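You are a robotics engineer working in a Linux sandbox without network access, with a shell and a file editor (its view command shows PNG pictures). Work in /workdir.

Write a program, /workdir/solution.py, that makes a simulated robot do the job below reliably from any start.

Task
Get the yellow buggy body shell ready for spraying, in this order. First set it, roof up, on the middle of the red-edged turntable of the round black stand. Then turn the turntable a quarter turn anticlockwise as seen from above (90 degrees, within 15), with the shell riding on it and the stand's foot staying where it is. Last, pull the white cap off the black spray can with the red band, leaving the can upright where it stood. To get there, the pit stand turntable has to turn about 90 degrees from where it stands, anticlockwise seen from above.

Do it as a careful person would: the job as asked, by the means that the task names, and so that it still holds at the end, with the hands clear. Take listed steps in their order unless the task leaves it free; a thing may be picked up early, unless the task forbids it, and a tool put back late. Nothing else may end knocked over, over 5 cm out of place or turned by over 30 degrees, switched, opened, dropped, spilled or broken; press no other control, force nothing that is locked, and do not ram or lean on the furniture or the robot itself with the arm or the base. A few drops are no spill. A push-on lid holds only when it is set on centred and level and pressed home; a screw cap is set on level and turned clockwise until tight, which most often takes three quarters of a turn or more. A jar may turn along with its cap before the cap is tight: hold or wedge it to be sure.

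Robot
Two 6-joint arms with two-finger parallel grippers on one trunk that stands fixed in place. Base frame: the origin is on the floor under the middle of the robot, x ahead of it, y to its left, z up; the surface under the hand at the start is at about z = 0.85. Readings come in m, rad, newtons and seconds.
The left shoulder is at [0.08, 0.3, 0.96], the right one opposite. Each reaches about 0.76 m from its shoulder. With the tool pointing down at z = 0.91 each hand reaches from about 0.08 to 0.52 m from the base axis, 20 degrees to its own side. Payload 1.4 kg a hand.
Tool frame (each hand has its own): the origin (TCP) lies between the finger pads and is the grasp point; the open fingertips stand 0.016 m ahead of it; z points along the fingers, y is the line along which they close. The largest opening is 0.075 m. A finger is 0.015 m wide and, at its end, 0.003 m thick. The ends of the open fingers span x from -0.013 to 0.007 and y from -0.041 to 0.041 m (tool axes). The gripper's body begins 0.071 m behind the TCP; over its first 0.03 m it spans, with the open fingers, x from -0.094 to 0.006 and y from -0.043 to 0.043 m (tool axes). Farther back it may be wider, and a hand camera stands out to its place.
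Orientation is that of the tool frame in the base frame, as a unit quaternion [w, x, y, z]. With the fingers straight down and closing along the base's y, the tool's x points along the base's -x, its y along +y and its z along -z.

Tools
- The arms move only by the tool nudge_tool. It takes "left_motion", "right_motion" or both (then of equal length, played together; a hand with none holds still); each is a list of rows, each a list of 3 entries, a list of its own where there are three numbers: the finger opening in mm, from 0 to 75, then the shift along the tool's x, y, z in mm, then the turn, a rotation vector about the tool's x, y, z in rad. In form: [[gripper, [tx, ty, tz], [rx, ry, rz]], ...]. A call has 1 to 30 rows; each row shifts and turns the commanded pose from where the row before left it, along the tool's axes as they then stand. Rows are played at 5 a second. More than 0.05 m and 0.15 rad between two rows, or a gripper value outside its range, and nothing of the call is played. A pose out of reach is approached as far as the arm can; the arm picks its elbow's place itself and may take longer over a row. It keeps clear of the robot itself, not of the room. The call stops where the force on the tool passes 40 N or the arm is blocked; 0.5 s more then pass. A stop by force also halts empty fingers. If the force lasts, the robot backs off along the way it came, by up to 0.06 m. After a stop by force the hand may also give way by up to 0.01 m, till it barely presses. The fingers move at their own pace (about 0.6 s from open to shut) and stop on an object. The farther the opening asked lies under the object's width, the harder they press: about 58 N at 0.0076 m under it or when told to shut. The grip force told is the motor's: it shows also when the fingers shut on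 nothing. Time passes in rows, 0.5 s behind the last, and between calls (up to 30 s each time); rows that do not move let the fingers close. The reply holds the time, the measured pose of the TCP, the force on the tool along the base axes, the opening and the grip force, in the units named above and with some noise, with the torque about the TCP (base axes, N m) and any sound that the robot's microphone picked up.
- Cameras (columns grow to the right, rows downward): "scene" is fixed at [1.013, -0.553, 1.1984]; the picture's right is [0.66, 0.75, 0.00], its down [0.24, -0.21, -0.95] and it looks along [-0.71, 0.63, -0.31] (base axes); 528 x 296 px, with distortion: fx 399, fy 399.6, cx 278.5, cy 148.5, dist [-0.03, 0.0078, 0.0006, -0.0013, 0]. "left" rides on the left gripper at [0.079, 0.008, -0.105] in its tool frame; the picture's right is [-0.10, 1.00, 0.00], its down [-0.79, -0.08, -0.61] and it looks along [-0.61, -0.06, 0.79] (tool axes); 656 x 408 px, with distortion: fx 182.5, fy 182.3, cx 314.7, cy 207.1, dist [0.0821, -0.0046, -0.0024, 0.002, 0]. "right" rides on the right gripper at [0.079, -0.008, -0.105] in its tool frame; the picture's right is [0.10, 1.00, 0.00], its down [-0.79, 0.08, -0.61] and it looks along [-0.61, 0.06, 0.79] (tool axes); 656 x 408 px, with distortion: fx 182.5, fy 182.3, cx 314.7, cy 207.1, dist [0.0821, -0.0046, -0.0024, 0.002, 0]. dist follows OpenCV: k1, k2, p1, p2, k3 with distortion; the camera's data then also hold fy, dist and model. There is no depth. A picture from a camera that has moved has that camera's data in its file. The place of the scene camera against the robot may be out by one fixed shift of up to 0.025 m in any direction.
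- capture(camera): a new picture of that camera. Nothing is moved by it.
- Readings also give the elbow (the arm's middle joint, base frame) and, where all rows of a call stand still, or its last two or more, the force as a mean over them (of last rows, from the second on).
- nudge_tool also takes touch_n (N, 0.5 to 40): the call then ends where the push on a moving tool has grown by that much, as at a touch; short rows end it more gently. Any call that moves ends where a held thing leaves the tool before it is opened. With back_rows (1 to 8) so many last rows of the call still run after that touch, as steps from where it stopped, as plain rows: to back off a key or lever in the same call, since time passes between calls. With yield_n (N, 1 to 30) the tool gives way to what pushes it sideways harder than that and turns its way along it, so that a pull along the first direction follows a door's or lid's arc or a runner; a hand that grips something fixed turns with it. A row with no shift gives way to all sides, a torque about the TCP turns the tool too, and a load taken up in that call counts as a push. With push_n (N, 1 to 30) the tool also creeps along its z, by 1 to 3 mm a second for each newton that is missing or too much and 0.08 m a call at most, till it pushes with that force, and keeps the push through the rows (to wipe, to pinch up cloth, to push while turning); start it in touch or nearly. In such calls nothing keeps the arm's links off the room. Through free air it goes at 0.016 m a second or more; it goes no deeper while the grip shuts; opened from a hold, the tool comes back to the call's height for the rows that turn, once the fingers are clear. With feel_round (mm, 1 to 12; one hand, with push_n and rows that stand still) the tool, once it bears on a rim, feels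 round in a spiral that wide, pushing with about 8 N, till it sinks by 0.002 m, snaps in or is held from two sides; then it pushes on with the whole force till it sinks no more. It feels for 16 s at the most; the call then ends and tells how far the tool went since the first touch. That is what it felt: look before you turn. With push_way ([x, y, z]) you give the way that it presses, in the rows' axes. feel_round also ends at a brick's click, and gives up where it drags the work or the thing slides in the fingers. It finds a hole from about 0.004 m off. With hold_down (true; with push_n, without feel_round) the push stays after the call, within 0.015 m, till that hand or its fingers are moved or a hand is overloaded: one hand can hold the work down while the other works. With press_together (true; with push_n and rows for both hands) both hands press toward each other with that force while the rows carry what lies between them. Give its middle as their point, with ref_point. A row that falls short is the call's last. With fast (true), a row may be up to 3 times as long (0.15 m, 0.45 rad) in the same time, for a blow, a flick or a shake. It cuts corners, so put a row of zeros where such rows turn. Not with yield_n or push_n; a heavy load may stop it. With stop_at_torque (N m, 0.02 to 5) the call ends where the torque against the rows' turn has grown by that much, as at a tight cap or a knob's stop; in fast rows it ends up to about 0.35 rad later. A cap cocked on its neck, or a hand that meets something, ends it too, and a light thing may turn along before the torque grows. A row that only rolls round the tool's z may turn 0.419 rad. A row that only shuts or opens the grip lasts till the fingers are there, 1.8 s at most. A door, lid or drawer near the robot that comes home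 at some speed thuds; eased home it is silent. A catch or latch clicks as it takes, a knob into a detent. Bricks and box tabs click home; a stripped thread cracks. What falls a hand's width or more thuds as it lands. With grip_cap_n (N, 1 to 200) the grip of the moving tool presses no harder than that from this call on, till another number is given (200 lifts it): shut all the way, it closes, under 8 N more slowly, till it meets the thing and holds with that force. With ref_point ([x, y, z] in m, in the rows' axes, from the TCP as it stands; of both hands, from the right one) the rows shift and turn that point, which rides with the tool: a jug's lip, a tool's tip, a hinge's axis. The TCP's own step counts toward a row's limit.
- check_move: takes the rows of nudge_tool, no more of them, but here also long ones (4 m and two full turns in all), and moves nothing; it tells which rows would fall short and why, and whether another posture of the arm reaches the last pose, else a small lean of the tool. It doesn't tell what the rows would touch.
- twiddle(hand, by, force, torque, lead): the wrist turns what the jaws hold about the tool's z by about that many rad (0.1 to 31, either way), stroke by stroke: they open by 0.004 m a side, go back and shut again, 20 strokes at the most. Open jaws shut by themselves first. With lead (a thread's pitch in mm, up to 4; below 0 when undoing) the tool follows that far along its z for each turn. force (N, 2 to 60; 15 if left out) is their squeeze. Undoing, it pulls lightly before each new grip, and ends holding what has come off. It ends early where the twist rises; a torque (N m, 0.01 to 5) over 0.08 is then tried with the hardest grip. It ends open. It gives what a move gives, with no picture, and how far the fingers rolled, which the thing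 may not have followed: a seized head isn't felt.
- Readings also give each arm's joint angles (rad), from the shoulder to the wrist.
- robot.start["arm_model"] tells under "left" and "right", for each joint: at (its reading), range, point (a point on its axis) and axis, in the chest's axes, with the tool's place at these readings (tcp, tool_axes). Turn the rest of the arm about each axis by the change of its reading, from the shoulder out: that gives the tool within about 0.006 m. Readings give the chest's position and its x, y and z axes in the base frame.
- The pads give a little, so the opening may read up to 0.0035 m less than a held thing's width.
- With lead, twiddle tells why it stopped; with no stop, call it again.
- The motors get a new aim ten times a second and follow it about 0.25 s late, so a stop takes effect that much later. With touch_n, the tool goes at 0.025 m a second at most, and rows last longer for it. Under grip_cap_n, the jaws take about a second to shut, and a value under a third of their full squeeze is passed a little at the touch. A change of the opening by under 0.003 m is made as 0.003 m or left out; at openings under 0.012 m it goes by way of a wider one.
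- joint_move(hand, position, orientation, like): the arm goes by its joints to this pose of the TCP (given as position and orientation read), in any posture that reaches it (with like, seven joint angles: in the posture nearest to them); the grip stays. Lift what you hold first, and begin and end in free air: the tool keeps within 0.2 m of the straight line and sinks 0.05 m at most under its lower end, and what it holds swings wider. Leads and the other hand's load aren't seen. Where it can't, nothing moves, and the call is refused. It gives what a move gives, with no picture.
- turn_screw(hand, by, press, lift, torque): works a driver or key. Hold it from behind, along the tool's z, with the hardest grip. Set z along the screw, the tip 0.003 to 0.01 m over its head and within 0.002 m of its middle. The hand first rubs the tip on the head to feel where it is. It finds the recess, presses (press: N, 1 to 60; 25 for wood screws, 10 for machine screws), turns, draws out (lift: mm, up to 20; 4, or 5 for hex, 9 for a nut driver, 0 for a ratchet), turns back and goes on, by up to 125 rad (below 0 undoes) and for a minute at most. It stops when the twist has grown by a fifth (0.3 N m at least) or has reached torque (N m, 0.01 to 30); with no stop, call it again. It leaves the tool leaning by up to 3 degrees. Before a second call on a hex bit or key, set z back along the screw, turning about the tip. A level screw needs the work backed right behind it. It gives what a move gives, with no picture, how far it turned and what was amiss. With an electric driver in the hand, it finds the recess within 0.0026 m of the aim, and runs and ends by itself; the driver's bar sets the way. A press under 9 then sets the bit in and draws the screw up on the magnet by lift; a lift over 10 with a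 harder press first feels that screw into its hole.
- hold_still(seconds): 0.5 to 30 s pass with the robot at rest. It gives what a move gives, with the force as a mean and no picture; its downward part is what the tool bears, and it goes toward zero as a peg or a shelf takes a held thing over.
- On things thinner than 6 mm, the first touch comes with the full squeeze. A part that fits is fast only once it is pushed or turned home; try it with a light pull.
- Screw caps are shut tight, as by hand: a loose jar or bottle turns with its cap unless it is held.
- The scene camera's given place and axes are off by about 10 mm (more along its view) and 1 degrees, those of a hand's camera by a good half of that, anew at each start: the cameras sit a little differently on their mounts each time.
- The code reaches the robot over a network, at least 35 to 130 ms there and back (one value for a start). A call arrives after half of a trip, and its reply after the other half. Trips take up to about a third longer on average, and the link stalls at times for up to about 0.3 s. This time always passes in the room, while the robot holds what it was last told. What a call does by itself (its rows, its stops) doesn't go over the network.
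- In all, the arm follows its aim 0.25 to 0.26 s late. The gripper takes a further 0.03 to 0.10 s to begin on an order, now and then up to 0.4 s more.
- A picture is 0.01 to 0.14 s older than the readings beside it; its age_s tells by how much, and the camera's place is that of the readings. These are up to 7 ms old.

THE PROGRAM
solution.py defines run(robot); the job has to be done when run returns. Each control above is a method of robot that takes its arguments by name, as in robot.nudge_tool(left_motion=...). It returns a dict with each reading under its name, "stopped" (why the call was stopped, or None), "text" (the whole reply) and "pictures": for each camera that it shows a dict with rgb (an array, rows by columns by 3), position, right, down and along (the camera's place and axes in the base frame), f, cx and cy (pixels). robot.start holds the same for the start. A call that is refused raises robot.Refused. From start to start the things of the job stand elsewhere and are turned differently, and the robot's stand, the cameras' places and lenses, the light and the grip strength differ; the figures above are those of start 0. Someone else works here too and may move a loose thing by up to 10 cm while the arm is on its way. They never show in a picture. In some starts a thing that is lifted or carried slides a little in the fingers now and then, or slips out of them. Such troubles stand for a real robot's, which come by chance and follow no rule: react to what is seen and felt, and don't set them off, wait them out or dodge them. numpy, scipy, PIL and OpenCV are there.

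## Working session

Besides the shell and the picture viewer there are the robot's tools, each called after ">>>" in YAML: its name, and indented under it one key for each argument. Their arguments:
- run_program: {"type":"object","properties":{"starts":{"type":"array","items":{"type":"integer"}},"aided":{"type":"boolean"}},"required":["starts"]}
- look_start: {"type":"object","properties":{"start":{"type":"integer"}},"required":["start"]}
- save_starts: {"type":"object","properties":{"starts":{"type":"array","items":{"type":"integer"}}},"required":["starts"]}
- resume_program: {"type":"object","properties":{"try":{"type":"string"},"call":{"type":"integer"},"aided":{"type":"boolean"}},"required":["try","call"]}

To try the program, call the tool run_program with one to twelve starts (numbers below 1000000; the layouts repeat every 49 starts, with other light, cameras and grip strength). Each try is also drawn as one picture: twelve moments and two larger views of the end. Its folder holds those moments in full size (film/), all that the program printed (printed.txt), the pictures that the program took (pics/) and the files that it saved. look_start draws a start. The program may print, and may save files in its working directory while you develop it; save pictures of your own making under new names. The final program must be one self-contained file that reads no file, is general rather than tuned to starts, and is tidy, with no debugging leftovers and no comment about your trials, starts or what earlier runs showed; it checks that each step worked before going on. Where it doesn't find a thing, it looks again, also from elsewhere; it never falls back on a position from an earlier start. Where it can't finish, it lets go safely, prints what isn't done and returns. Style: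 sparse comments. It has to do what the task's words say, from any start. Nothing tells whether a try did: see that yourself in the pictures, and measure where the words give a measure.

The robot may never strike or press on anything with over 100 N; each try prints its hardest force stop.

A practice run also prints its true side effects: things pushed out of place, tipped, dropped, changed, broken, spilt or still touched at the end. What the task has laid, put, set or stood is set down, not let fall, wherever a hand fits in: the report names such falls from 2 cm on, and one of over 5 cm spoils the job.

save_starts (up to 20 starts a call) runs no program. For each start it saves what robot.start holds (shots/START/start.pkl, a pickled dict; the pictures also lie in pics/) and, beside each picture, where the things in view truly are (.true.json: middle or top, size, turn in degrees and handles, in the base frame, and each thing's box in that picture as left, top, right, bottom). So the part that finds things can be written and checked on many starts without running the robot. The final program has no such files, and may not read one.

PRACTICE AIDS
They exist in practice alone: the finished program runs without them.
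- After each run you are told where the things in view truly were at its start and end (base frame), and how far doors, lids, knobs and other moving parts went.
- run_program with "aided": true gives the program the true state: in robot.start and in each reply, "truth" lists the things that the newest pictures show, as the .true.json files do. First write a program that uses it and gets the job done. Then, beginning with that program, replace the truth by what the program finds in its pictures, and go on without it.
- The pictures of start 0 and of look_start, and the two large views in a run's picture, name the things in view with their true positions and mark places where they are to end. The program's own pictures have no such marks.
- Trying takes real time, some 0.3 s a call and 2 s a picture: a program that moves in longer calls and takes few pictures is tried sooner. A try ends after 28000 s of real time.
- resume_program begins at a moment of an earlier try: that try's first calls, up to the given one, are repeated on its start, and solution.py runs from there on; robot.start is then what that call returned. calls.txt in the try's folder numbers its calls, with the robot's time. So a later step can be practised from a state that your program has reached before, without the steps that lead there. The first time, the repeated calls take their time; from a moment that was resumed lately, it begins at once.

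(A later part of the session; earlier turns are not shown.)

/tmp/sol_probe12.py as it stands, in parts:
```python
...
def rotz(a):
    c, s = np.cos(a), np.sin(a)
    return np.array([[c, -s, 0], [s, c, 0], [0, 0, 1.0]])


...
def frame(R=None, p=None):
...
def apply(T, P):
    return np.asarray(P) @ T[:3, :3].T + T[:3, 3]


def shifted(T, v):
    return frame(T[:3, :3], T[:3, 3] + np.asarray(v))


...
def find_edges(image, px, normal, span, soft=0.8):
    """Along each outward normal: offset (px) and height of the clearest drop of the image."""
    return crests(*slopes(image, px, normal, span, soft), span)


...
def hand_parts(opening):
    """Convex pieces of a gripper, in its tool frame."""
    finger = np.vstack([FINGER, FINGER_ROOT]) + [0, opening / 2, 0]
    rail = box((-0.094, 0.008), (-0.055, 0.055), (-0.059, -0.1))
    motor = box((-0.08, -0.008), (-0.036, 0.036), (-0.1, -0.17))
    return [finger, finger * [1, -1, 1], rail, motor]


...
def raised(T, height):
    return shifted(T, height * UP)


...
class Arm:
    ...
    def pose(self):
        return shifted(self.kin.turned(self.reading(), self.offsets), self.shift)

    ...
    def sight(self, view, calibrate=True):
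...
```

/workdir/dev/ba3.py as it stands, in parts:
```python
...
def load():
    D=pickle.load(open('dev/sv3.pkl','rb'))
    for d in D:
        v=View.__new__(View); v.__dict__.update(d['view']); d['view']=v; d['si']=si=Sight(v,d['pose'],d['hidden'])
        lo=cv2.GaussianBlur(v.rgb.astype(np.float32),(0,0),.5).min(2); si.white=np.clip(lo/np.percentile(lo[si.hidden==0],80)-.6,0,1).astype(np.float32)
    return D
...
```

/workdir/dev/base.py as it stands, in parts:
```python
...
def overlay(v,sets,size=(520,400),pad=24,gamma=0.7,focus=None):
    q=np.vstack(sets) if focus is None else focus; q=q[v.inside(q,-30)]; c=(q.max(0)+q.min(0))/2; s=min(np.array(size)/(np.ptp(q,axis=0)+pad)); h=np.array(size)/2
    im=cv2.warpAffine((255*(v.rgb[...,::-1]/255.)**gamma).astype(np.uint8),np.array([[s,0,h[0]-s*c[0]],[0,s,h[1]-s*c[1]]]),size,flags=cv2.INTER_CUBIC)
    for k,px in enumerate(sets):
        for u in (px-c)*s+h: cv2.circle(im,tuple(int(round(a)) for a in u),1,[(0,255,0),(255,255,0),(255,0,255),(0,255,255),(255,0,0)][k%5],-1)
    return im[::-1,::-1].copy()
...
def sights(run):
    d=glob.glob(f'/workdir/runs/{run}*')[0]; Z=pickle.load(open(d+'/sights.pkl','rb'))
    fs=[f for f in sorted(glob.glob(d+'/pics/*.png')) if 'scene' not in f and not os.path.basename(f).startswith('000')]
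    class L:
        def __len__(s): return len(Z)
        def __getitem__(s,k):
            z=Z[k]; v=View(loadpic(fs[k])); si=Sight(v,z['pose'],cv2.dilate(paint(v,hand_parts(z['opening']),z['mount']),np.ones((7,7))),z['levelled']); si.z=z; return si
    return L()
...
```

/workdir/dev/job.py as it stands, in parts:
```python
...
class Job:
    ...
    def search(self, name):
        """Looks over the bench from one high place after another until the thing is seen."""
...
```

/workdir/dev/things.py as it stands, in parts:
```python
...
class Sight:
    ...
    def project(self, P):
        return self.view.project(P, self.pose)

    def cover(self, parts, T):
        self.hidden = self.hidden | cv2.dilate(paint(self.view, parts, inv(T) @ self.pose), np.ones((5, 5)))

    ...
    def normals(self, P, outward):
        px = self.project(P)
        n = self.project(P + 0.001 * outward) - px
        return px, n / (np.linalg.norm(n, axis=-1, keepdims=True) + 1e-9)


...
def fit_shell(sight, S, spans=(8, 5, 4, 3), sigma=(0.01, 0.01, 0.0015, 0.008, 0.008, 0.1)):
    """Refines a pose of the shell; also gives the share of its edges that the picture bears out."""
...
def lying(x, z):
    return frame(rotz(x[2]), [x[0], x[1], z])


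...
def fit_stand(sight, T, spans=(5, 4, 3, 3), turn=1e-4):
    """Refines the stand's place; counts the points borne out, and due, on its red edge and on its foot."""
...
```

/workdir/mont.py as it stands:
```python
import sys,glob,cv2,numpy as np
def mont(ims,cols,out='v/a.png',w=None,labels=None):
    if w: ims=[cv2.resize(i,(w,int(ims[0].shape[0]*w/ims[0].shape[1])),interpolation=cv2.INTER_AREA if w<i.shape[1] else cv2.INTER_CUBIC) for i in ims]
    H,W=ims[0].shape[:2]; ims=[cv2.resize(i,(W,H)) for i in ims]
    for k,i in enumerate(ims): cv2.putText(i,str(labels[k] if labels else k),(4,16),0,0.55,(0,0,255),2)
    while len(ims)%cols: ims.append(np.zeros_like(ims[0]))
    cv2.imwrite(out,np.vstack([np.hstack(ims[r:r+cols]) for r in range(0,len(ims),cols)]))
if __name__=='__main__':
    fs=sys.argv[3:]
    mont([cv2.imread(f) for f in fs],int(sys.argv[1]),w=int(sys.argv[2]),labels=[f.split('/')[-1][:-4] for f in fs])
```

```bash
cd /workdir && export OMP_NUM_THREADS=1 && sed -n '1,/^CAN_RADIUS/p' dev/things.py | cut -c1-200
```

```text
def colours(rgb):
    """How yellow and how red each pixel is, with the picture's colour cast taken out."""
    im = cv2.GaussianBlur(rgb.astype(np.float32), (0, 0), 0.5)
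    light = im.mean(2)
    plain = (light > 40) & (light < 220) & (np.ptp(im, axis=2) < 0.3 * light)
    if plain.sum() > 2000:
        im = im / np.median(im[plain] / light[plain, None], axis=0).astype(np.float32)
    r, g, b = im[..., 0], im[..., 1], im[..., 2]
    hue = (g - b) / np.maximum(r - b, 1)
    strength = (r - b) / (r + 15)
    yellow = np.clip(strength / 0.6, 0, 1) * np.clip((hue - 0.3) / 0.15, 0, 1) * np.clip((1.3 - hue) / 0.2, 0, 1)
    red = np.clip((r - np.maximum(g, b)) / (r + 15) / 0.5, 0, 1) * np.clip((0.42 - hue) / 0.15, 0, 1)
    return yellow.astype(np.float32), red.astype(np.float32)


class Sight:
    """A picture with the camera's best known pose, its colour maps and what the hand hides."""

    def __init__(self, view, pose, hidden=None, levelled=False):
        self.view, self.pose, self.levelled = view, pose, levelled
        self.yellow, self.red = colours(view.rgb)
        self.gray = np.log(view.rgb.astype(np.float32).mean(2) + 12)
        self.hidden = np.zeros(view.size[::-1], np.uint8) if hidden is None else hidden
        pale = cv2.GaussianBlur(view.rgb.astype(np.float32), (0, 0), 0.5).min(2)
        self.white = np.clip(pale / max(np.percentile(pale[self.hidden == 0], 80), 1) - 0.6, 0, 1).astype(np.float32)

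    @cached_property
    def bare(self):
        """Map of the cells where the mat's check shows."""
        shown = sample(self.hidden, self.project(CELLS)) == 0
        bare = weave(self.view, self.pose, CELLS, shown, 0.006)[1] > 0.8
        return cv2.morphologyEx(bare.astype(np.uint8), cv2.MORPH_OPEN, np.ones((7, 7)))

    def project(self, P):
        return self.view.project(P, self.pose)

    def cover(self, parts, T):
        self.hidden = self.hidden | cv2.dilate(paint(self.view, parts, inv(T) @ self.pose), np.ones((5, 5)))

    def shows(self, px, margin=3):
        return self.view.inside(px, margin) & (sample(self.hidden, px) == 0)

    def normals(self, P, outward):
        px = self.project(P)
        n = self.project(P + 0.001 * outward) - px
        return px, n / (np.linalg.norm(n, axis=-1, keepdims=True) + 1e-9)


# Shell, in mm: place along it (nose first), half width and height of the hull, the same of the spine and cabin.
SHELL = np.array([
    [103.5, 98, 80, 60, 45, 32, 15, 0, -20, -40, -55, -68, -76],
    [9.9, 13.9, 17.4, 23.5, 30.5, 39.5, 47.4, 49.1, 49.1, 48.4, 43.8, 35.2, 30.2],
    [3.3, 6.1, 8.2, 9.3, 11.5, 14.1, 19.1, 22.5, 21.3, 18.4, 17.0, 16.0, 16.1],
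    [4.8, 7.6, 11.5, 13.7, 16.3, 19.6, 22.3, 22.1, 22.2, 22.5, 21.5, 18.4, 16.4],
    [6.4, 8.4, 11.8, 14.5, 17.2, 22.5, 32.2, 41.6, 45.1, 39.9, 32.5, 26.8, 25.5]]).T / 1000
SIDE_WINDOW = np.array([[-32, 16.1, 41.5], [5.5, 14.5, 37.6], [9.4, 22.6, 26.8], [-28.2, 24.9, 26.9]]) / 1000
WINDSCREEN = np.array([[5.1, 11.2, 38.2], [5.1, -11.2, 38.2], [24.9, -15.6, 26.3], [24.9, 15.6, 26.3]]) / 1000
ROUNDEL = np.array([[10.9 * np.cos(a) - 17.2, 10.9 * np.sin(a), 42.9 - 0.7 * np.cos(a)] for a in np.arange(8) * np.pi / 4]) / 1000
WING_BLADE = np.array([[x, y, z + d] for x, z in ((-76.5, 27.8), (-102.6, 36.5)) for y in (-43.2, 43.2) for d in (-0.6, 0.6)]) / 1000
WING_END = np.array([[x, y, z] for x, span in ((-79.5, (25.2, 34.1)), (-103.5, (27.6, 43))) for y in (42, 43.2) for z in span]) / 1000
WING = [WING_BLADE, WING_END, WING_END * [1, -1, 1]]
WING_RIMS = np.vstack([np.linspace(P[i], P[i + k], 24) for P in WING for k in (1, 2, 4) for i in range(8) if not i & k])


def shell_skin():
    rows = np.arange(len(SHELL))
    fine = np.column_stack([np.interp(np.arange(4 * rows[-1] + 1) / 4, rows, c) for c in SHELL.T])
    a = np.linspace(0, np.pi, 25)
    return np.array([np.stack([fine[:, :1] + 0 * a, fine[:, 1 + 2 * k, None] * np.sign(np.cos(a)) * abs(np.cos(a)) ** e,
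                               fine[:, 2 + 2 * k, None] * abs(np.sin(a)) ** e], -1) for k, e in enumerate((0.574, 0.523))])


def shell_marks():
    """Points on the rims of windows and roundel, each with the rim's direction, its mark's middle and the way that it faces."""
    rims = []
    for mark in (SIDE_WINDOW, SIDE_WINDOW * [1, -1, 1], WINDSCREEN, ROUNDEL):
        facing = unit(np.cross(mark[2] - mark[0], mark[3] - mark[1]))
        places = [0.5] if mark is ROUNDEL else [0.25, 0.5, 0.75]
        for a, b in zip(mark, np.roll(mark, -1, 0)):
            rims += [[a + (b - a) * u, b - a, mark.mean(0), facing * np.sign(facing[2])] for u in places]
    return np.array(rims).transpose(1, 0, 2)


SKIN, MARKS = shell_skin(), shell_marks()
SHELL_RIM, OPEN_TAIL = SKIN[0, :, ::24].reshape(-1, 3), SKIN[:, -1].reshape(-1, 3)
HULL, COARSE_HULL = ([SKIN[k, i:i + stride + 1:4, ::thin].reshape(-1, 3) for k in (0, 1) for i in range(0, SKIN.shape[1] - 1, stride)]
                     for stride, thin in ((4, 1), (12, 3)))


def shell_overlap(sight, S, seen):
    """Share of agreement between the yellow patch and the shell's outline at pose S."""
    C = inv(S) @ sight.pose
    body = paint(sight.view, COARSE_HULL, C)[::2, ::2] > 0
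    shown = paint(sight.view, WING + [OPEN_TAIL] * int(C[0, 3] < -0.09), C)[::2, ::2] + sight.hidden[::2, ::2] == 0
    return (seen & body & shown).sum() / max((seen & (shown | ~body) | body & shown).sum(), 1)


def yellow_patches(sight):
    """Yellow patches, largest first, with the stripes and windows in them filled: each without and with its glare."""
    shown = sight.hidden == 0
    r, g, b = sight.view.rgb.astype(np.float32).transpose(2, 0, 1)
    strong = ((sight.yellow > 0.75) & shown & (g - b > 0.45 * (r - b))).astype(np.uint8)
    strong = cv2.morphologyEx(strong, cv2.MORPH_OPEN, np.ones((2, 2)))
    for bridge, least, spread in ((7, 0.55, 1), (7, 0.25, 6), (25, 0.35, 1)):
        _, labels, stats, _ = cv2.connectedComponentsWithStats(cv2.dilate(strong, np.ones((bridge, bridge))))
        for k in 1 + np.argsort(-stats[1:, cv2.CC_STAT_AREA])[:4]:
            size = max(3, int(0.16 * np.sqrt(stats[k, cv2.CC_STAT_AREA]))) | 1
            disc = cv2.getStructuringElement(cv2.MORPH_ELLIPSE, (size, size))
            patch = (cv2.dilate((labels == k).astype(np.uint8), disc, iterations=spread) > 0) & (sight.yellow > least) & shown
            patch = binary_fill_holes(cv2.morphologyEx(patch.astype(np.uint8), cv2.MORPH_CLOSE, disc))
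            if patch.sum() > 120:
                yield patch & shown


def silhouette(view, parts, P, C):
    """Those of the points P that lie on the outline of the parts, their pixels and outward normals, and the parts' mask."""
    mask = paint(view, parts, C, zoom=2)
    rims = cv2.findContours(mask, cv2.RETR_EXTERNAL, cv2.CHAIN_APPROX_NONE)[0]
    rim = np.concatenate([c[::8, 0] for c in rims] + [np.zeros((1, 2), int)])
    soft = cv2.GaussianBlur(mask.astype(np.float32), (0, 0), 3)
    n = -np.column_stack([g[rim[:, 1], rim[:, 0]] for g in np.gradient(soft)[::-1]])
    n /= np.linalg.norm(n, axis=1, keepdims=True) + 1e-9
    px = view.project(P, C)
    k = cKDTree(px).query((rim + 0.5) / 2 - 0.5, 5)[1]
    k = k[np.arange(len(k)), (px[k] * n[:, None]).sum(-1).argmax(1)]
    return P[k], px[k], n, cv2.dilate(mask[::2, ::2], np.ones((5, 5)))


def shell_edges(sight, S, span):
    """Points of the shell's hull, marks and wing at pose S, and where the picture has their edges."""
    view, C = sight.view, inv(S) @ sight.pose
    *hull, hull_mask = silhouette(view, HULL, SKIN.reshape(-1, 3), C)
    *wing, wing_mask = silhouette(view, WING, WING_RIMS, C)
    W, along, middle, facing = MARKS
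    px, look = view.project(W, C), C[:3, 3] - W
    n = (view.project(W + 0.01 * along, C) - px)[:, ::-1] * [1, -1]
    n *= np.sign(((view.project(middle, C) - px) * n).sum(1))[:, None] / (np.linalg.norm(n, axis=1, keepdims=True) + 1e-9)
    kinds = [(*hull, sight.yellow, 0.8, (hull[0][:, 0] > -0.07) & (sample(wing_mask, hull[1]) == 0)),
             (W, px, n, sight.yellow, 0.8, ((look * facing).sum(1) > 0.4 * np.linalg.norm(look, axis=1)) & (sample(wing_mask, px) == 0)),
             (*wing, sight.white, 0, (sample(hull_mask, wing[1]) == 0) | (C[0, 3] < -0.07))]
    found = []
    for P, px, n, image, bleed, use in kinds:
        use = use & sight.shows(px, 5)
        if use.any():
            d, height = find_edges(image, px[use], n[use], span, 1.0)
            found.append((P[use], px[use] + n[use] * (d[:, None] - bleed), n[use], np.clip(height / 0.5, 0, 1) ** 2))
    return [np.concatenate(a) for a in zip(*found)]


def fit_shell(sight, S, spans=(8, 5, 4, 3), sigma=(0.01, 0.01, 0.0015, 0.008, 0.008, 0.1)):
    """Refines a pose of the shell; also gives the share of its edges that the picture bears out."""
    x = np.zeros(6)
    for span in spans:
        edges = shell_edges(sight, nudge(S, x), span)
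        if not edges:
            return S, 0.0
        P, goal, n, w = edges
        x, r = fit_step(lambda x: sight.project(apply(nudge(S, x), P)), x, goal, n, w / 2, sigma, 0.4 * span)
    return nudge(S, x), ((abs(r) < 2) & (w > 0.2)).sum() / max(len(r), 30)


def track_shell(sight, S, **options):
    """The same where the pose at hand may be many pixels out."""
    return max((fit_shell(sight, S @ frame(p=[d, 0, 0]), (14, 9, 6, 4, 3), **options) for d in (-0.006, 0, 0.006)), key=lambda t: t[1])


def tail_offset(sight, S, side):
    """How far toward this side the picture has the end of the shell's tail from where the pose S has it."""
    way, rim = -np.sign(S[:3, 0] @ side), apply(S, SHELL_RIM)
    to = rim - sight.pose[:3, 3]
    P = rim[(way * to @ side / np.linalg.norm(to, axis=1)).argmax()] + np.outer([0.002, 0.004, 0.006], UP) + 0.003 * way * side
    px, n = sight.normals(P, way * side)
    return way * np.median(find_edges(sight.yellow, px, n, 10, 1.0)[0]) * 0.001 / np.linalg.norm(sight.project(P + 0.001 * side) - px, axis=1).mean()


def climb(score, x, steps, halvings):
    x, steps = np.array(x, float), np.array(steps, float)
    best = score(x)
    for _ in range(halvings):
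        for _ in range(8):
            start = best
            for move in np.vstack([np.diag(steps), -np.diag(steps)]):
                s = score(x + move)
                if s > best:
                    best, x = s, x + move
            if best == start:
                break
        steps /= 2
    return best, x


def lying(x, z):
    return frame(rotz(x[2]), [x[0], x[1], z])


def find_shell(sight, z):
    """Score and pose of the shell lying roof up at height z (x toward its nose, origin under its middle); the pose may be None."""
    best = (1.2, None)
    for patch in yellow_patches(sight):
        c = np.median(sight.view.on_plane(np.argwhere(patch)[::5, ::-1], z + 0.018, sight.pose), axis=0)
        if best[0] > 1.6 or not (0.15 < c[0] < 0.9 and abs(c[1]) < 0.7):
            continue
        score = lambda x: shell_overlap(sight, lying(x, z), patch[::2, ::2])
        starts = [[c[0], c[1], a] for a in np.arange(12) * np.pi / 6]
        for _, x in sorted((climb(score, x, [0.012, 0.012, 0.26], 1) for x in starts), key=lambda t: -t[0])[:4]:
            overlap, x = climb(score, x, [0.006, 0.006, 0.1], 3)
            if overlap > 0.55:
                S, share = fit_shell(sight, lying(x, z))
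                if sight.shows(sight.project(apply(S, SHELL_RIM))).mean() > 0.6:
                    best = max(best, (overlap + share, S), key=lambda t: t[0])
    return best


LOOSE_FIT = (0.01, 0.01, 0.004, 0.08, 0.08, 0.1)


def leaning(x):
    """Pose of the shell with this place, yaw, pitch and roll, its lowest point on the mat."""
    R = rotz(x[2]) @ rot([0, x[3], 0]) @ rot([x[4], 0, 0])
    return frame(R, [x[0], x[1], TABLE - (np.vstack([SHELL_RIM, *WING]) @ R[2]).min()])


def find_leaning_shell(sight, P):
    """Score and pose of the shell where it leans on the stand P; the pose may be None."""
    best, sight = (1.2, None), copy(sight)
    plate = paint(sight.view, [np.vstack([rectangle(PLATE, z, [1])[0] for z in (PLATE_Z[0], PAD_Z)])], inv(P) @ sight.pose)
    sight.hidden = sight.hidden | plate & (sight.yellow < 0.4)
    middle = lambda patch: np.median(sight.view.on_plane(np.argwhere(patch)[::5, ::-1], TABLE + 0.05, sight.pose), axis=0)
    for patch in [patch for patch in yellow_patches(sight) if across(frame(p=middle(patch)), P) < 0.15][:2]:
        score = lambda x: shell_overlap(sight, leaning(x), patch[::2, ::2])
        starts = [[*middle(patch)[:2], a, *lean] for a in np.arange(8) * np.pi / 4 for lean in ((0.4, 0), (-0.4, 0), (0, 0.55), (0, -0.55))]
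        for _, x in sorted((climb(score, x, [0.014, 0.014, 0.3, 0.15, 0.2], 1) for x in starts), key=lambda t: -t[0])[:6]:
            overlap, x = climb(score, x, [0.007, 0.007, 0.15, 0.08, 0.12], 3)
            S = leaning(x)
            for _ in range(2):
                S, share = fit_shell(sight, S, sigma=LOOSE_FIT)
            propped = from_stand(apply(inv(P) @ S, SHELL_RIM)).min() < 0.012 and abs(apply(S, SHELL_RIM)[:, 2].min() - TABLE) < 0.015
            if propped and 0.6 < S[2, 2] < 0.997:
                best = max(best, (overlap + share, S), key=lambda t: t[0])
    return best


PLATE, PLATE_Z = np.array([0.055, 0.0385]), (0.0442, 0.0482)
PAD, PAD_Z = np.array([0.052, 0.035]), 0.052
FOOT_RADIUS, FOOT_Z = 0.062, 0.007
SIDES = np.array([[1, 0], [0, 1], [-1, 0], [0, -1]])


def rectangle(half, z, places=np.linspace(-0.9, 0.9, 9)):
    """Points round a level rectangle, their outward directions and the directions of its sides."""
    u = np.asarray(places)[None, :, None]
    run = SIDES[:, ::-1] * [-1, 1]
    lift = lambda a: np.column_stack([a.reshape(-1, 2), np.zeros(4 * u.size)])
    return lift((SIDES[:, None] + u * run[:, None]) * half) + UP * z, lift(SIDES[:, None] + 0 * u), lift(run[:, None] + 0 * u)


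def circle(radius, z, count=48):
    a = np.arange(count) * 2 * np.pi / count
    out = np.column_stack([np.cos(a), np.sin(a), 0 * a])
    return out * radius + UP * z, out, np.cross(UP, out)


def edge_set(sight, T, shape, toward=None):
    """Pixels of a model edge and its normals in the picture, signed by a direction of the model."""
    P, out, run = shape
    px, t = sight.normals(apply(T, P), run @ T[:3, :3].T)
    n = t[:, ::-1] * [1, -1]
    way = sight.normals(apply(T, P), (out if toward is None else toward + 0 * out) @ T[:3, :3].T)[1]
    return px, n * np.sign((n * way).sum(1))[:, None]


def facing(sight, T, shape):
    look = apply(inv(T), sight.pose[:3, 3]) - shape[0]
    return (look * shape[1]).sum(1) / np.linalg.norm(look[:, :2], axis=1)


def fit_edges(sight, T, features, sigma, spans):
    """Fits a model given as features(T, span) -> [(shape, toward, search, which points)]; tells which points hold."""
    x = np.zeros(6)
    for span in spans:
        found = []
        for k, (shape, toward, search, use) in enumerate(features(nudge(T, x), span)):
            px, n = edge_set(sight, nudge(T, x), shape, toward)
            use = use & sight.shows(px)
            if use.any():
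                d, clear = search(px[use], n[use], span)
                found.append((shape[0][use], px[use] + n[use] * d[:, None], n[use], np.clip(clear, 0, 1) ** 2, np.full(use.sum(), k)))
        if not found:
            return T, np.zeros(0, bool), np.zeros(0, int)
        P, goal, n, w, kind = (np.concatenate(a) for a in zip(*found))
        x, r = fit_step(lambda x: sight.project(apply(nudge(T, x), P)), x, goal, n, w / 2, sigma, 0.4 * span)
    return nudge(T, x), (abs(r) < 1.5) & (w > 0.15), kind


def fit_stand(sight, T, spans=(5, 4, 3, 3), turn=1e-4):
    """Refines the stand's place; counts the points borne out, and due, on its red edge and on its foot."""
    low, high, pad = rectangle(PLATE, PLATE_Z[0]), rectangle(PAD, PLATE_Z[1]), rectangle(PAD, PAD_Z)
    foot, crown = circle(FOOT_RADIUS, 0), circle(FOOT_RADIUS, FOOT_Z)
    red, dark = partial(find_edges, sight.red / 0.4), partial(find_edges, -sight.gray / 0.8)

    def features(T, span):
        near = facing(sight, T, low) > 0.15
        plate = paint(sight.view, [np.vstack([rectangle(PLATE + 0.006, z)[0] for z in (PLATE_Z[0], PAD_Z)])], inv(T) @ sight.pose)
        free = lambda shape: sample(plate, sight.project(apply(T, shape[0]))) == 0
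        return [(low, None, red, near), (high, UP, red, near), (foot, None, dark, (facing(sight, T, foot) > 0.1) & free(foot)),
                (crown, UP, dark, (facing(sight, T, crown) > 0.3) & free(crown)), (pad, None, dark, facing(sight, T, pad) < -0.15)]

    T, good, kind = fit_edges(sight, T, features, (0.01, 0.01, 0.001, 0.005, 0.005, turn), spans)
    return T, np.array([[good[m].sum(), m.sum()] for m in (kind < 2, kind == 2)])


def fit_plate(sight, T, turns=(-0.15, 0, 0.15)):
    """Refines the turn of the turntable by laying its red rim over the picture; also gives the match and the pixels it rests on."""
    around = sight.project(apply(T, np.vstack([circle(0.075, z, 24)[0] for z in (0.035, 0.06)])))
    (x0, y0), (x1, y1) = (np.clip(a, 0, sight.view.size).astype(int) for a in (around.min(0), around.max(0) + 1))
    shown = sight.hidden[y0:y1, x0:x1] == 0
    if shown.sum() < 50:
        return T, 0.0, 0.0
    r, g, b = sight.view.rgb[y0:y1, x0:x1].astype(np.float32).transpose(2, 0, 1)
    seen = np.maximum(np.minimum(r - g - np.median(r - g), r - b - np.median(r - b)), 0) * shown
    seen = np.minimum(seen, np.percentile(seen, 99))
    boxes = [np.vstack([rectangle(half, z, [1])[0] for z in span]) for half, span in ((PLATE, PLATE_Z), (PAD, (PLATE_Z[1], PAD_Z)))]

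    def rim(x):
        mask = np.zeros(4 * np.array(seen.shape), np.uint8)
        for box, value in zip(boxes, (255, 0)):
            px = sight.project(apply(shifted(T, x[:3]) @ frame(rotz(x[3])), box))
            cv2.fillConvexPoly(mask, cv2.convexHull(((px - [x0, y0] + 0.375) * 64).astype(np.int32)), value, shift=4)
        return cv2.GaussianBlur(cv2.resize(mask, seen.shape[::-1], interpolation=cv2.INTER_AREA) / np.float32(255), (0, 0), 0.7) * shown

    def score(x):
        drawn = rim(x)
        return (drawn * seen).sum() / np.sqrt((drawn ** 2).sum() * (seen ** 2).sum() + 1e-6) - ((x[:3] / [0.017, 0.017, 0.009]) ** 2).sum()

    match, x = max((climb(score, [0, 0, 0, a], [0.002, 0.002, 0.001, 0.08], 3) for a in turns), key=lambda t: t[0])
    return T @ frame(rotz(x[3])), match, rim(x).sum()


def plan_view(sight, image, z, x, y):
    X, Y = np.meshgrid(x, y, indexing="ij")
    return sample(image * (sight.hidden == 0), sight.project(np.dstack([X, Y, np.full_like(X, z)])))


def peaks(score, count, gap):
    score = score.copy()
    for _ in range(count):
        i, j = np.unravel_index(score.argmax(), score.shape)
        yield i, j
        score[max(0, i - gap):i + gap, max(0, j - gap):j + gap] = -np.inf


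def stand_score(sight, T, counts):
    def redness(shape, use=True):
        px = sight.project(apply(T, shape[0]))
        return sample(sight.red, px[sight.shows(px) & use]).sum() / max(np.sum(sight.shows(px) & use), 1)

    beyond = rectangle(PLATE, np.mean(PLATE_Z), [-1.3, -1.18, 1.18, 1.3])
    stray = redness(beyond, facing(sight, T, beyond) > 0.15) + sum(redness(rectangle(PAD * k, PAD_Z)) for k in (0.3, 0.55, 0.8))
    return (counts[:, 0] / np.maximum(counts[:, 1], [24, 14])).sum() - 1.5 * stray


def find_stand(sight):
    """Pose of the stand (x along its bare turntable, origin under its middle), or None."""
    res = 0.002
    x, y = np.arange(0.2, 0.9, res), np.arange(-0.45, 0.45, res)
    red = plan_view(sight, sight.red, TABLE + np.mean(PLATE_Z), x, y)
    X, Y = np.meshgrid(*[np.arange(-40, 41) * res] * 2, indexing="ij")
    angles = np.arange(24) * np.pi / 24
    maps = []
    for a in angles:
        out = np.maximum(abs(X * np.cos(a) + Y * np.sin(a)) - PLATE[0], abs(Y * np.cos(a) - X * np.sin(a)) - PLATE[1])
        ring, beside = abs(out) < 0.003, (abs(out) > 0.009) & (out < 0.018)
        maps.append(cv2.filter2D(red, -1, (ring / ring.sum() - 1.5 * beside / beside.sum()).astype(np.float32), borderType=cv2.BORDER_CONSTANT))
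    maps = np.array(maps)
    fits = []
    for i, j in peaks(maps.max(0), 10, 6):
        T = lying([x[i], y[j], angles[maps[:, i, j].argmax()]], TABLE)
        corner = np.sign(apply(inv(T), sight.pose[:3, 3])[:2])
        for guess in (T, T @ lying([*corner * (PLATE - PLATE[::-1]), np.pi / 2], 0)):
            fits.append(fit_stand(sight, guess, turn=0.1))
    best = (1.05, None)
    for T, _ in sorted(fits, key=lambda fit: -stand_score(sight, *fit))[:3]:
        T, match, _ = fit_plate(sight, T, np.add.outer([0, np.pi / 2], [-0.2, 0, 0.2]).ravel())
        T, counts = fit_stand(sight, T)
        if counts[1, 0] >= 8:
            best = max(best, (match + stand_score(sight, T, counts) / 2, T), key=lambda t: t[0])
    return best[1]


CAN_RADIUS, BODY_RADIUS = 0.033, 0.0323
```

```bash
cd /workdir && export OMP_NUM_THREADS=1 && grep -n "look\|watch" runs/060_start2014/log.txt | sed -n 1,12p | cut -c1-100; cat > t142.py <<'EOF'
exec(open('dev/base.py').read())
Z=sights('060_start2014'); si=Z[7]; print(si.z['side'])
P=lying([0.5653,-0.0531,np.radians(2.9)],TABLE)
S=P@lying([0,0,np.radians(-130)],PAD_Z+0.015)@frame(p=[BALANCE,0,0])
ims=[]
for d in (0,0.006,0.012,0.018):
    F,share=fit_shell(si,S@frame(p=[d,0,0]),(14,9,6,4,3),sigma=(0.01,0.01,0.003,0.05,0.05,0.05)); print(d,share,(inv(S)@F)[:3,3]*1000)
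    if d in (0,0.012): ims.append(overlay(si.view,[si.project(apply(F,np.vstack([SHELL_RIM,WING_RIMS[::4],MARKS[0]])))],size=(900,600),pad=60))
mont(ims,2,w=800)
EOF
python t142.py
```

```text
2:#0 look left lev True area 0.045 True miss [-3.5 -0.  -0.3 -0.2] dq [-0.  -0.3  0.2  0.2 -0.3  0.7
4:#1 look right lev True area 0.059 True miss [1.9 0.1 0.8 0.5] dq [ 0.4  0.1 -0.1 -0.6  0.1  1.1] [
9:#2 look right lev True area 0.021 True miss [-2.7 -0.2 -0.5  0.5] dq [ 0.6  0.3 -0.  -1.1  0.1  1.
12:#3 look right lev True area 0.075 True miss [-0.6 -0.1 -0.4 -0.5] dq [ 0.5  0.3 -0.1 -1.3  0.3  1
15:#4 look left lev True area 0.039 True miss [-2.   1.2  0.2  0.4] dq [-0.9  0.   0.2  0.3 -0.4 -0.
17:#5 look right lev True area 0.021 True miss [ 0.9 -0.2  0.5 -0.1] dq [ 0.3  0.2 -0.1 -0.9  0.2  1
22:#6 look right lev True area 0.023 True miss [-1.5 -0.2 -0.1 -0.6] dq [ 0.1  0.3 -0.1 -1.   0.4  1
23:#7 look left lev True area 0.038 True miss [-1.1  0.1 -0.   0.2] dq [-1.   0.1  0.2  0.3 -0.4 -0.
24:  watch op 0.0445 share 0.74 [[19, 35], [18, 19]] stand [-0.   0.2] miss [-2.6  7.3 -0.6] [-0.9  
28:#8 look right lev True area 0.052 True miss [ 1.5 -0.4  0.1 -0.2] dq [ 0.2  0.2 -0.1 -0.9  0.4  1
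38:#9 look right lev True area 0.028 True miss [-3.2 -0.2 -0.4  0.9] dq [ 0.5  0.4 -0.1 -1.1  0.4  1
46:#10 look right lev True area 0.055 True miss [-2.6  0.  -0.5  0.1] dq [ 0.5  0.5 -0.1 -1.3  0.5  
left
0 0.5730337078651685 [ 2.7264  7.1389 -0.1366]
0.006 0.6263736263736264 [8.3332 3.4328 0.9483]
0.012 0.6630434782608695 [8.6199 3.599  0.9422]
0.018 0.6195652173913043 [8.3594 2.804  1.0148]
```

View /workdir/v/a.png

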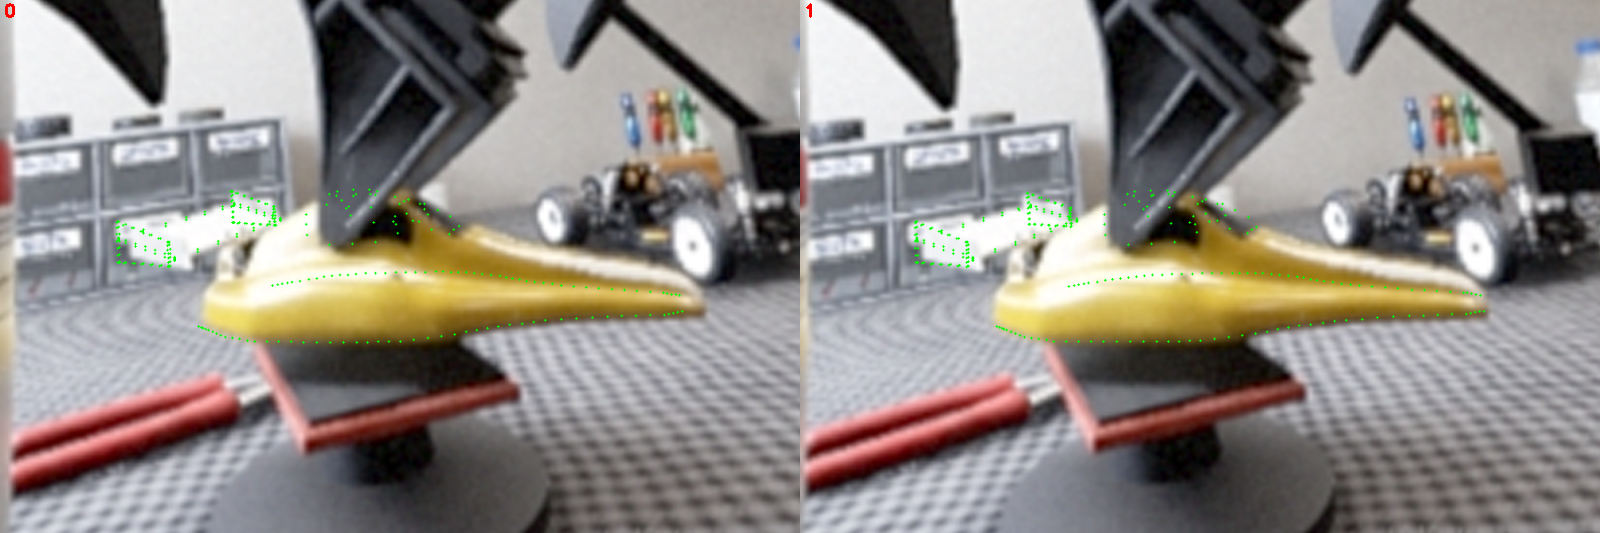

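```bash
cd /workdir && export OMP_NUM_THREADS=1 && cat > t143.py <<'EOF'
exec(open('dev/base.py').read())
cases=[]
for d in sorted(glob.glob('runs/0[3-6]*_start*')):
    if not os.path.exists(d+'/log.txt') or not os.path.exists(d+'/sights.pkl'): continue
    L=open(d+'/log.txt').read().split('\n'); P=None; pl=None; k=None; w=None; side=None; rk=None
    for i,l in enumerate(L):
        m=re.match(r'#(\d+) look (\w+)',l)
        if m:
            k=int(m[1]); side=m[2]
            if side=='right': rk=k
        m=re.match(r'  spot stand \[\s*(\S+)\s+(\S+)\s+\S+\s*\] (\S+)',l)
        if m and side=='right': P=[float(m[1]),float(m[2]),np.radians(float(m[3]))]
        m=re.match(r'plan \[\s*(\S+)\s+(\S+?)\s*\]',l)
        if m: pl=(float(m[1]),float(m[2])); w=None
        if l.startswith('  watch'): w=(k,list(P),pl,l,rk)
        if l.startswith('TROUBLE'): w=None
        m=re.match(r'OFFSET \[\s*(\S+)\s+(\S+?)\s*\]',l)
        if m and w:
            t=re.match(r'TRUE OFFSET \[\s*(\S+)\s+(\S+?)\s*\]',L[i+1])
            cases.append((os.path.basename(d),*w,[float(m[1]),float(m[2])],t and [float(t[1]),float(t[2])])); w=None
pickle.dump(cases,open('/tmp/watch.pkl','wb')); print(len(cases))
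for c in cases: print(c[0],c[1],c[3],re.search(r'miss (\[[^]]*\])',c[4])[1],c[6],c[7])
EOF
python t143.py | cut -c1-120 | awk 'NR==1 || NR%2==0'
```

```text
60
035_start100 7 (53.0, -130.0) [-0.9  4.2 -1. ] [-4.0, 1.5] [-6.2, 2.6]
035_start113 7 (49.0, -130.0) [-0.3  5.6 -0.3] [-3.7, -2.8] [-5.8, -2.4]
035_start120 8 (56.0, 52.0) [-1.2  6.7 -2.4] [-12.0, -4.9] [-11.0, -7.0]
035_start125 7 (49.0, -130.0) [-1.1  7.9 -0.9] [-3.7, -1.4] [-5.1, -1.7]
036_start133 14 (53.0, 52.0) [-3.1 -5.4 -1.3] [-6.3, 1.7] [-5.0, -0.1]
036_start139 12 (56.0, -127.0) [-2.1 11.  -0. ] [-14.5, -10.5] [-16.2, -10.1]
038_start105 7 (53.0, -130.0) [-3.3  7.8 -0.3] [0.3, -3.7] [-3.2, -4.0]
038_start111 7 (49.0, 50.0) [-0.7 -3.2  0. ] [-7.7, 0.5] [-7.2, -0.8]
042_start1007 7 (49.0, -130.0) [-1.1  4.3 -2.1] [-4.7, 0.8] None
042_start1019 15 (49.0, -129.0) [-1.   3.4 -1.5] [-6.3, 0.7] None
042_start1031 7 (49.0, -129.0) [-2.2  3.4 -0.3] [-5.1, 1.1] None
042_start1043 12 (56.0, -130.0) [-3.3  3.1  1.8] [-3.7, 1.4] None
042_start1061 7 (37.0, 50.0) [ 1.9 -6.6  1.3] [-15.8, 2.5] None
042_start1073 8 (53.0, 50.0) [-0.5 -3.3  0.2] [-12.4, 4.8] None
043_start18 7 (62.0, 51.0) [ 2.3 -3.1 -0.9] [-16.0, 3.2] [-15.5, 1.6]
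043_start23 17 (43.0, 51.0) [ 0.2 -4.1  0.4] [-12.1, 0.0] [-11.5, -1.6]
043_start6 14 (43.0, 50.0) [-1.5 -5.9 -0.1] [-12.7, 2.6] [-11.9, 1.5]
046_start20 15 (37.0, 50.0) [ 2.  -5.9 -1.1] [-12.6, 3.2] [-11.9, 1.5]
046_start32 14 (43.0, 50.0) [ -0.5 -11.6   3.9] [-11.3, 2.4] [-9.9, 1.4]
047_start75 7 (53.0, -130.0) [ 5.8  8.4 -0.4] [-10.6, -2.0] [-12.9, -1.9]
047_start85 7 (49.0, -130.0) [-0.4  4.2 -0.5] [-8.3, 1.8] [-8.4, 2.0]
047_start90 10 (56.0, -130.0) [-10.8   2.    0.3] [-3.4, -10.0] [-5.1, -9.5]
059_start1055 7 (53.0, -129.0) [-1.7  6.4 -1.6] [-0.0, -2.1] None
059_start49 11 (43.0, -129.0) [ 1.2  1.4 -0.6] [-5.4, -1.7] None
059_start88 13 (43.0, -130.0) [-3.2  5.5 -0.8] [-4.1, -2.8] None
060_start2010 7 (56.0, -130.0) [0.1 7.3 0.8] [-6.6, -0.3] None
060_start2012 19 (56.0, -129.0) [-1.   4.6 -2.1] [-6.4, -1.9] None
060_start2014 7 (53.0, -127.0) [-2.6  7.3 -0.6] [-17.6, -1.4] None
060_start2017 10 (56.0, -130.0) [-1.3  5.9 -1.1] [-9.2, -0.7] None
060_start2019 10 (53.0, -131.0) [-5.1  6.4 -0.8] [-14.1, -1.1] None
```

```bash
cd /workdir && export OMP_NUM_THREADS=1 && cat > t144.py <<'EOF'
exec(open('dev/base.py').read())
cases=pickle.load(open('/tmp/watch.pkl','rb')); out=[]
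def end_offset(sight,S,side,way,heights):
    rim=apply(S,SHELL_RIM); to=rim-sight.pose[:3,3]
    P=rim[(way*to@side/np.linalg.norm(to,axis=1)).argmax()]+np.outer(heights,UP)
    px,n=sight.normals(P,way*side); d,h=find_edges(sight.yellow,px,n,14,1.0)
    return way*np.median(d)*0.001/np.linalg.norm(sight.project(P+0.001*side)-px,axis=1).mean(), h.mean()
for run,k,P,pl,line,rk,off,true in cases:
    Z=sights(run); si=Z[k]; P=lying(P,TABLE)
    try:
        r=Z[rk]; hand=r.pose@inv(r.z['mount']); hand=raised(hand,-0.007)
    except Exception as e: continue
    S=frame(rotz(np.radians(pl[1])),P[:3,3]+UP*(PAD_Z+.015))@frame(p=[BALANCE,0,0])
    hand=shifted(hand,(S@frame(p=[GRIP_PLACE,0,0.039])-hand)[:3,3])
    si.cover(hand_parts(.0445),hand)
    axes=rotz(np.arctan2(*(S-si.pose)[1::-1,3])); side=axes[:,1]; sg=np.sign(S[:3,0]@side)
    fits=[fit_shell(si,S@frame(p=[d,0,0]),(14,9,6,4,3),sigma=(0.01,0.01,0.003,0.05,0.05,0.05)) for d in (-.012,-.006,0,.006,.012)]
    F3=max(fits[1:4],key=lambda t:t[1])[0]; F=max(fits,key=lambda t:t[1])[0]
    s2=copy(si); s2.cover(HULL+WING,F); Q,c=fit_stand(s2,P); q=(Q-P)[:3,3]@side
    a=lambda F:sg*((F-S)[:3,3]@side-q)*1000
    nose,hn=end_offset(si,F,side,sg,[.001,.002,.003]); tail,ht=end_offset(si,F,side,-sg,[.002,.004,.006])
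    t=-(true[0] if true else off[0]+(-1.3 if pl[1]<0 else .7))-11
    ty=-(true[1] if true else off[1])
    tv=sg*(t*S[:3,0]+ty*S[:3,1])@side
    out.append([tv,a(F3),a(F),a(F)+sg*nose*1000,a(F)+sg*tail*1000,hn,ht,pl[1]>0])
    print(run,k,pl,np.array(out[-1]).round(1),flush=True)
out=np.array(out); np.save('/tmp/watch.npy',out)
EOF
python t144.py > /tmp/t144.txt; python - <<'EOF'
import numpy as np
np.set_printoptions(precision=1,suppress=True,linewidth=200)
o=np.load('/tmp/watch.npy')
for g in (0,1):
    m=o[:,7]==g; e=o[m,1:5]-o[m,:1]
    print(g,m.sum(),'true',o[m,0].mean().round(1),o[m,0].std().round(1),'bias',np.median(e,0),'sd',e.std(0),'max',abs(e-np.median(e,0)).max(0))
    for nm,v in (('mid',(o[m,3]+o[m,4])/2),('med3',np.median(o[m,2:5],axis=1))):
        e=v-o[m,0]; print('   ',nm,np.median(e).round(1),e.std().round(1),abs(e-np.median(e)).max().round(1))
EOF
awk '{print}' /tmp/t144.txt | cut -c1-110 | awk 'NR%2==1'
```

```text
035_start100 7 (53.0, -130.0) [-5.  -4.8 -4.8 -3.6 -8.6  0.4  0.5  0. ]
035_start113 7 (49.0, -130.0) [ -5.   -6.4  -6.4  -6.9 -10.1   0.4   0.6   0. ]
035_start120 8 (56.0, 52.0) [ 3.7  0.4 -0.2 -7.3  8.9  0.1  0.8  1. ]
035_start125 7 (49.0, -130.0) [-5.9 -4.6 -4.6 -3.6 -8.6  0.6  0.7  0. ]
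036_start133 14 (53.0, 52.0) [ -5.9  -8.6  -8.6  -7.7 -13.3   0.3   0.7   1. ]
036_start139 12 (56.0, -127.0) [ 8.1 -1.3 -1.3  7.4  4.5  0.3  0.6  0. ]
038_start105 7 (53.0, -130.0) [-7.6 -5.7 -5.7 -6.1 -7.8  0.5  0.6  0. ]
038_start111 7 (49.0, 50.0) [-3.7 -3.1 -3.2 -2.6 -6.9  0.3  0.7  1. ]
042_start1007 7 (49.0, -130.0) [-5.  -1.3 -1.3 -0.8 -3.1  0.5  0.6  0. ]
042_start1019 15 (49.0, -129.0) [-3.4 -1.3 -1.3 -2.6 -6.1  0.5  0.6  0. ]
042_start1031 7 (49.0, -129.0) [-4.7 -1.7 -1.7 -1.1 -4.7  0.4  0.6  0. ]
042_start1043 12 (56.0, -130.0) [ -6.   -5.7   1.3 -13.3  -3.1   0.3   0.6   0. ]
042_start1061 7 (37.0, 50.0) [ 4.   1.7  1.7  2.1 -1.7  0.3  0.7  1. ]
042_start1073 8 (53.0, 50.0) [ 0.2 -2.1 -2.1 -3.4 -5.1  0.2  0.7  1. ]
043_start18 7 (62.0, 51.0) [ 3.6  2.   2.  -5.6 12.4  0.2  0.5  1. ]Traceback (most recent call last):
  File "/workdir/t144.py", line 9, in <module>
    Z=sights(run); si=Z[k]; P=lying(P,TABLE)
                      ~^^^
  File "<string>", line 62, in __getitem__
IndexError: list index out of range
Traceback (most recent call last):
  File "<stdin>", line 3, in <module>
FileNotFoundError: [Errno 2] No such file or directory: '/tmp/watch.npy'
```

```bash
cd /workdir && export OMP_NUM_THREADS=1 && python - <<'EOF'
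s=open('t144.py').read()
s=s.replace("    Z=sights(run); si=Z[k]; P=lying(P,TABLE)\n    try:\n","    Z=sights(run); P=lying(P,TABLE)\n    try:\n        si=Z[k]; assert si.z['side']=='left'\n")
s=s.replace("    print(run,k,pl,np.array(out[-1]).round(1),flush=True)","""    print(run,k,pl,np.array(out[-1]).round(1),flush=True)
    cv2.imwrite(f'/tmp/w_{run}.png',overlay(si.view,[si.project(apply(F,SHELL_RIM[::3]))],size=(520,260),pad=50))""")
open('t144.py','w').write(s)
open('t145.py','w').write('''
import numpy as np
np.set_printoptions(precision=1,suppress=True,linewidth=200)
o=np.load('/tmp/watch.npy')
for g in (0,1):
    m=o[:,7]==g; e=o[m,1:5]-o[m,:1]
    print(g,m.sum(),'true',o[m,0].mean().round(1),o[m,0].std().round(1),'bias',np.median(e,0),'sd',e.std(0),'max',abs(e-np.median(e,0)).max(0))
    for nm,v in (('mid',(o[m,3]+o[m,4])/2),('med3',np.median(o[m,2:5],axis=1))):
        e=v-o[m,0]; print('   ',nm,np.median(e).round(1),e.std().round(1),abs(e-np.median(e)).max().round(1))
''')
EOF
python t144.py > /tmp/t144.txt; python t145.py; cut -c1-110 /tmp/t144.txt | sed 's/\.0,/,/; s/_start/_/' | awk '{print}' | tail -32
```

```text
0 42 true -2.6 3.8 bias [ 0.5  0.8  0.7 -1.5] sd [3.8 4.  3.5 3.2] max [11.4 11.7 11.   9.2]
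    mid -0.9 2.2 4.7
    med3 0.7 2.1 6.2
1 17 true -0.3 3.3 bias [-1.6 -1.6 -1.9 -3.7] sd [1.9 2.9 7.5 8.5] max [ 4.   9.2 25.4 30.4]
    mid -1.8 6.9 26.9
    med3 -1.8 6.7 25.4
043_0 22 (49, -130.0) [-4.3 -2.8 -2.8 -1.7  0.5  0.5  0.5  0. ]
043_18 7 (62, 51.0) [ 3.6  2.   2.  -5.6 12.4  0.2  0.5  1. ]
043_23 17 (43, 51.0) [ 0.6  1.9  1.9 -1.2 -3.1  0.2  0.7  1. ]
043_4 13 (56, -130.0) [2.5 3.9 3.9 4.5 1.7 0.4 0.6 0. ]
043_6 14 (43, 50.0) [ 0.8 -2.6 -2.7 -3.6 -7.4  0.3  0.6  1. ]
046_13 41 (56, 52.0) [ 4.   0.4  0.7 -1.1  8.5  0.2  0.6  1. ]
046_20 15 (37, 50.0) [ 0.7  1.9  1.9  0.8 -3.   0.3  0.7  1. ]
046_26 24 (56, -132.0) [ 1.1  2.7  3.2  2.  -0.7  0.5  0.7  0. ]
046_32 14 (43, 50.0) [-1.1 -0.9 -0.9  1.5 -6.3  0.3  0.7  1. ]
046_44 13 (49, 50.0) [ 3.   1.9  2.3 -2.3 -1.4  0.2  0.7  1. ]
047_75 7 (53, -130.0) [ 1.2  1.6  1.6  2.9 -4.1  0.4  0.4  0. ]
047_83 7 (53, -130.0) [-2.2 -2.7 -2.7 -2.5 -6.4  0.4  0.6  0. ]
047_85 7 (49, -130.0) [-1.9 -1.9 -1.9 -1.7  1.4  0.4  0.4  0. ]
047_88 20 (53, -130.0) [-2.3 -2.4 -2.4 -2.6 -6.4  0.4  0.5  0. ]
047_90 10 (56, -130.0) [-1.9 -9.9 -9.9 -4.3  0.5  0.3  0.6  0. ]
059_1019 10 (43, -130.0) [-1.2  2.6  2.6 -0.8 -1.9  0.5  0.6  0. ]
059_1055 7 (53, -129.0) [ -9.9 -10.2 -10.1  -7.3  -7.7   0.4   0.4   0. ]
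059_235 13 (43, -130.0) [ -5.1  -1.2   0.5 -15.4  -3.7   0.3   0.6   0. ]
059_49 11 (43, -129.0) [-4.3  1.7  1.7 -1.6 -2.7  0.4  0.5  0. ]
059_85 7 (49, -130.0) [ 0.8 -2.1 -2.1 -1.   2.   0.5  0.5  0. ]
059_88 13 (43, -130.0) [-5.5 -3.6 -4.1 -4.2 -7.3  0.4  0.5  0. ]
060_2009 7 (49, -130.0) [-3.1 -3.  -3.  -2.5 -8.8  0.5  0.6  0. ]
060_2010 7 (56, -130.0) [-3.1 -3.3 -3.3 -2.  -8.   0.5  0.8  0. ]
060_2011 13 (49, -137.0) [-2.9 -0.4 -0.4 -0.6 -1.6  0.6  0.6  0. ]
060_2012 19 (56, -129.0) [-3.  -2.7 -2.7 -2.4 -5.4  0.6  0.7  0. ]
060_2013 7 (53, -130.0) [-2.6 -0.4 -0.4  0.3 -3.4  0.5  0.6  0. ]
060_2014 7 (53, -127.0) [ 7.9 -3.1 -3.1  5.5  8.1  0.3  0.5  0. ]
060_2016 7 (53, -131.0) [ -2.6  -4.   -4.   -3.3 -13.3   0.6   0.5   0. ]
060_2017 10 (56, -130.0) [-0.4 -4.  -3.7 -3.6 -6.4  0.5  0.6  0. ]
060_2018 7 (43, -130.0) [-3.2 -3.8 -3.8 -3.8 -8.6  0.4  0.6  0. ]
060_2019 10 (53, -131.0) [ 4.5 -4.6 -4.6 -1.   3.1  0.3  0.5  0. ]
060_2020 7 (53, -130.0) [ 1.5  2.1  2.1  2.4 -4.4  0.4  0.7  0. ]
```

```bash
cd /workdir && export OMP_NUM_THREADS=1 && python - <<'EOF'
exec(open('dev/base.py').read())
o=np.load('/tmp/watch.npy'); L=open('/tmp/t144.txt').read().strip().split('\n')
e=np.median(o[:,2:5],axis=1)-o[:,0]; idx=np.argsort(-abs(e))[:6]
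for i in idx: print(L[i][:110], e[i].round(1))
mont([cv2.imread('/tmp/w_'+L[i].split()[0]+'.png') for i in idx],3,labels=[L[i].split()[0] for i in idx],w=520)
EOF
```

```text
035_start120 17 (56.0, 52.0) [-5.4 -7.7 -7.7 18.2 21.3  0.2  0.   1. ] 23.6
042_start1025 7 (53.0, 51.0) [ 1.5 -1.6 -9.3 -9.1  0.5  0.3  0.7  1. ] -10.6
060_start2019 10 (53.0, -131.0) [ 4.5 -4.6 -4.6 -1.   3.1  0.3  0.5  0. ] -5.5
043_start6 14 (43.0, 50.0) [ 0.8 -2.6 -2.7 -3.6 -7.4  0.3  0.6  1. ] -4.4
046_start44 13 (49.0, 50.0) [ 3.   1.9  2.3 -2.3 -1.4  0.2  0.7  1. ] -4.4
038_start107 7 (43.0, -130.0) [ -9.7  -5.7  -5.7  -5.1 -10.4   0.4   0.6   0. ] 4.0
```

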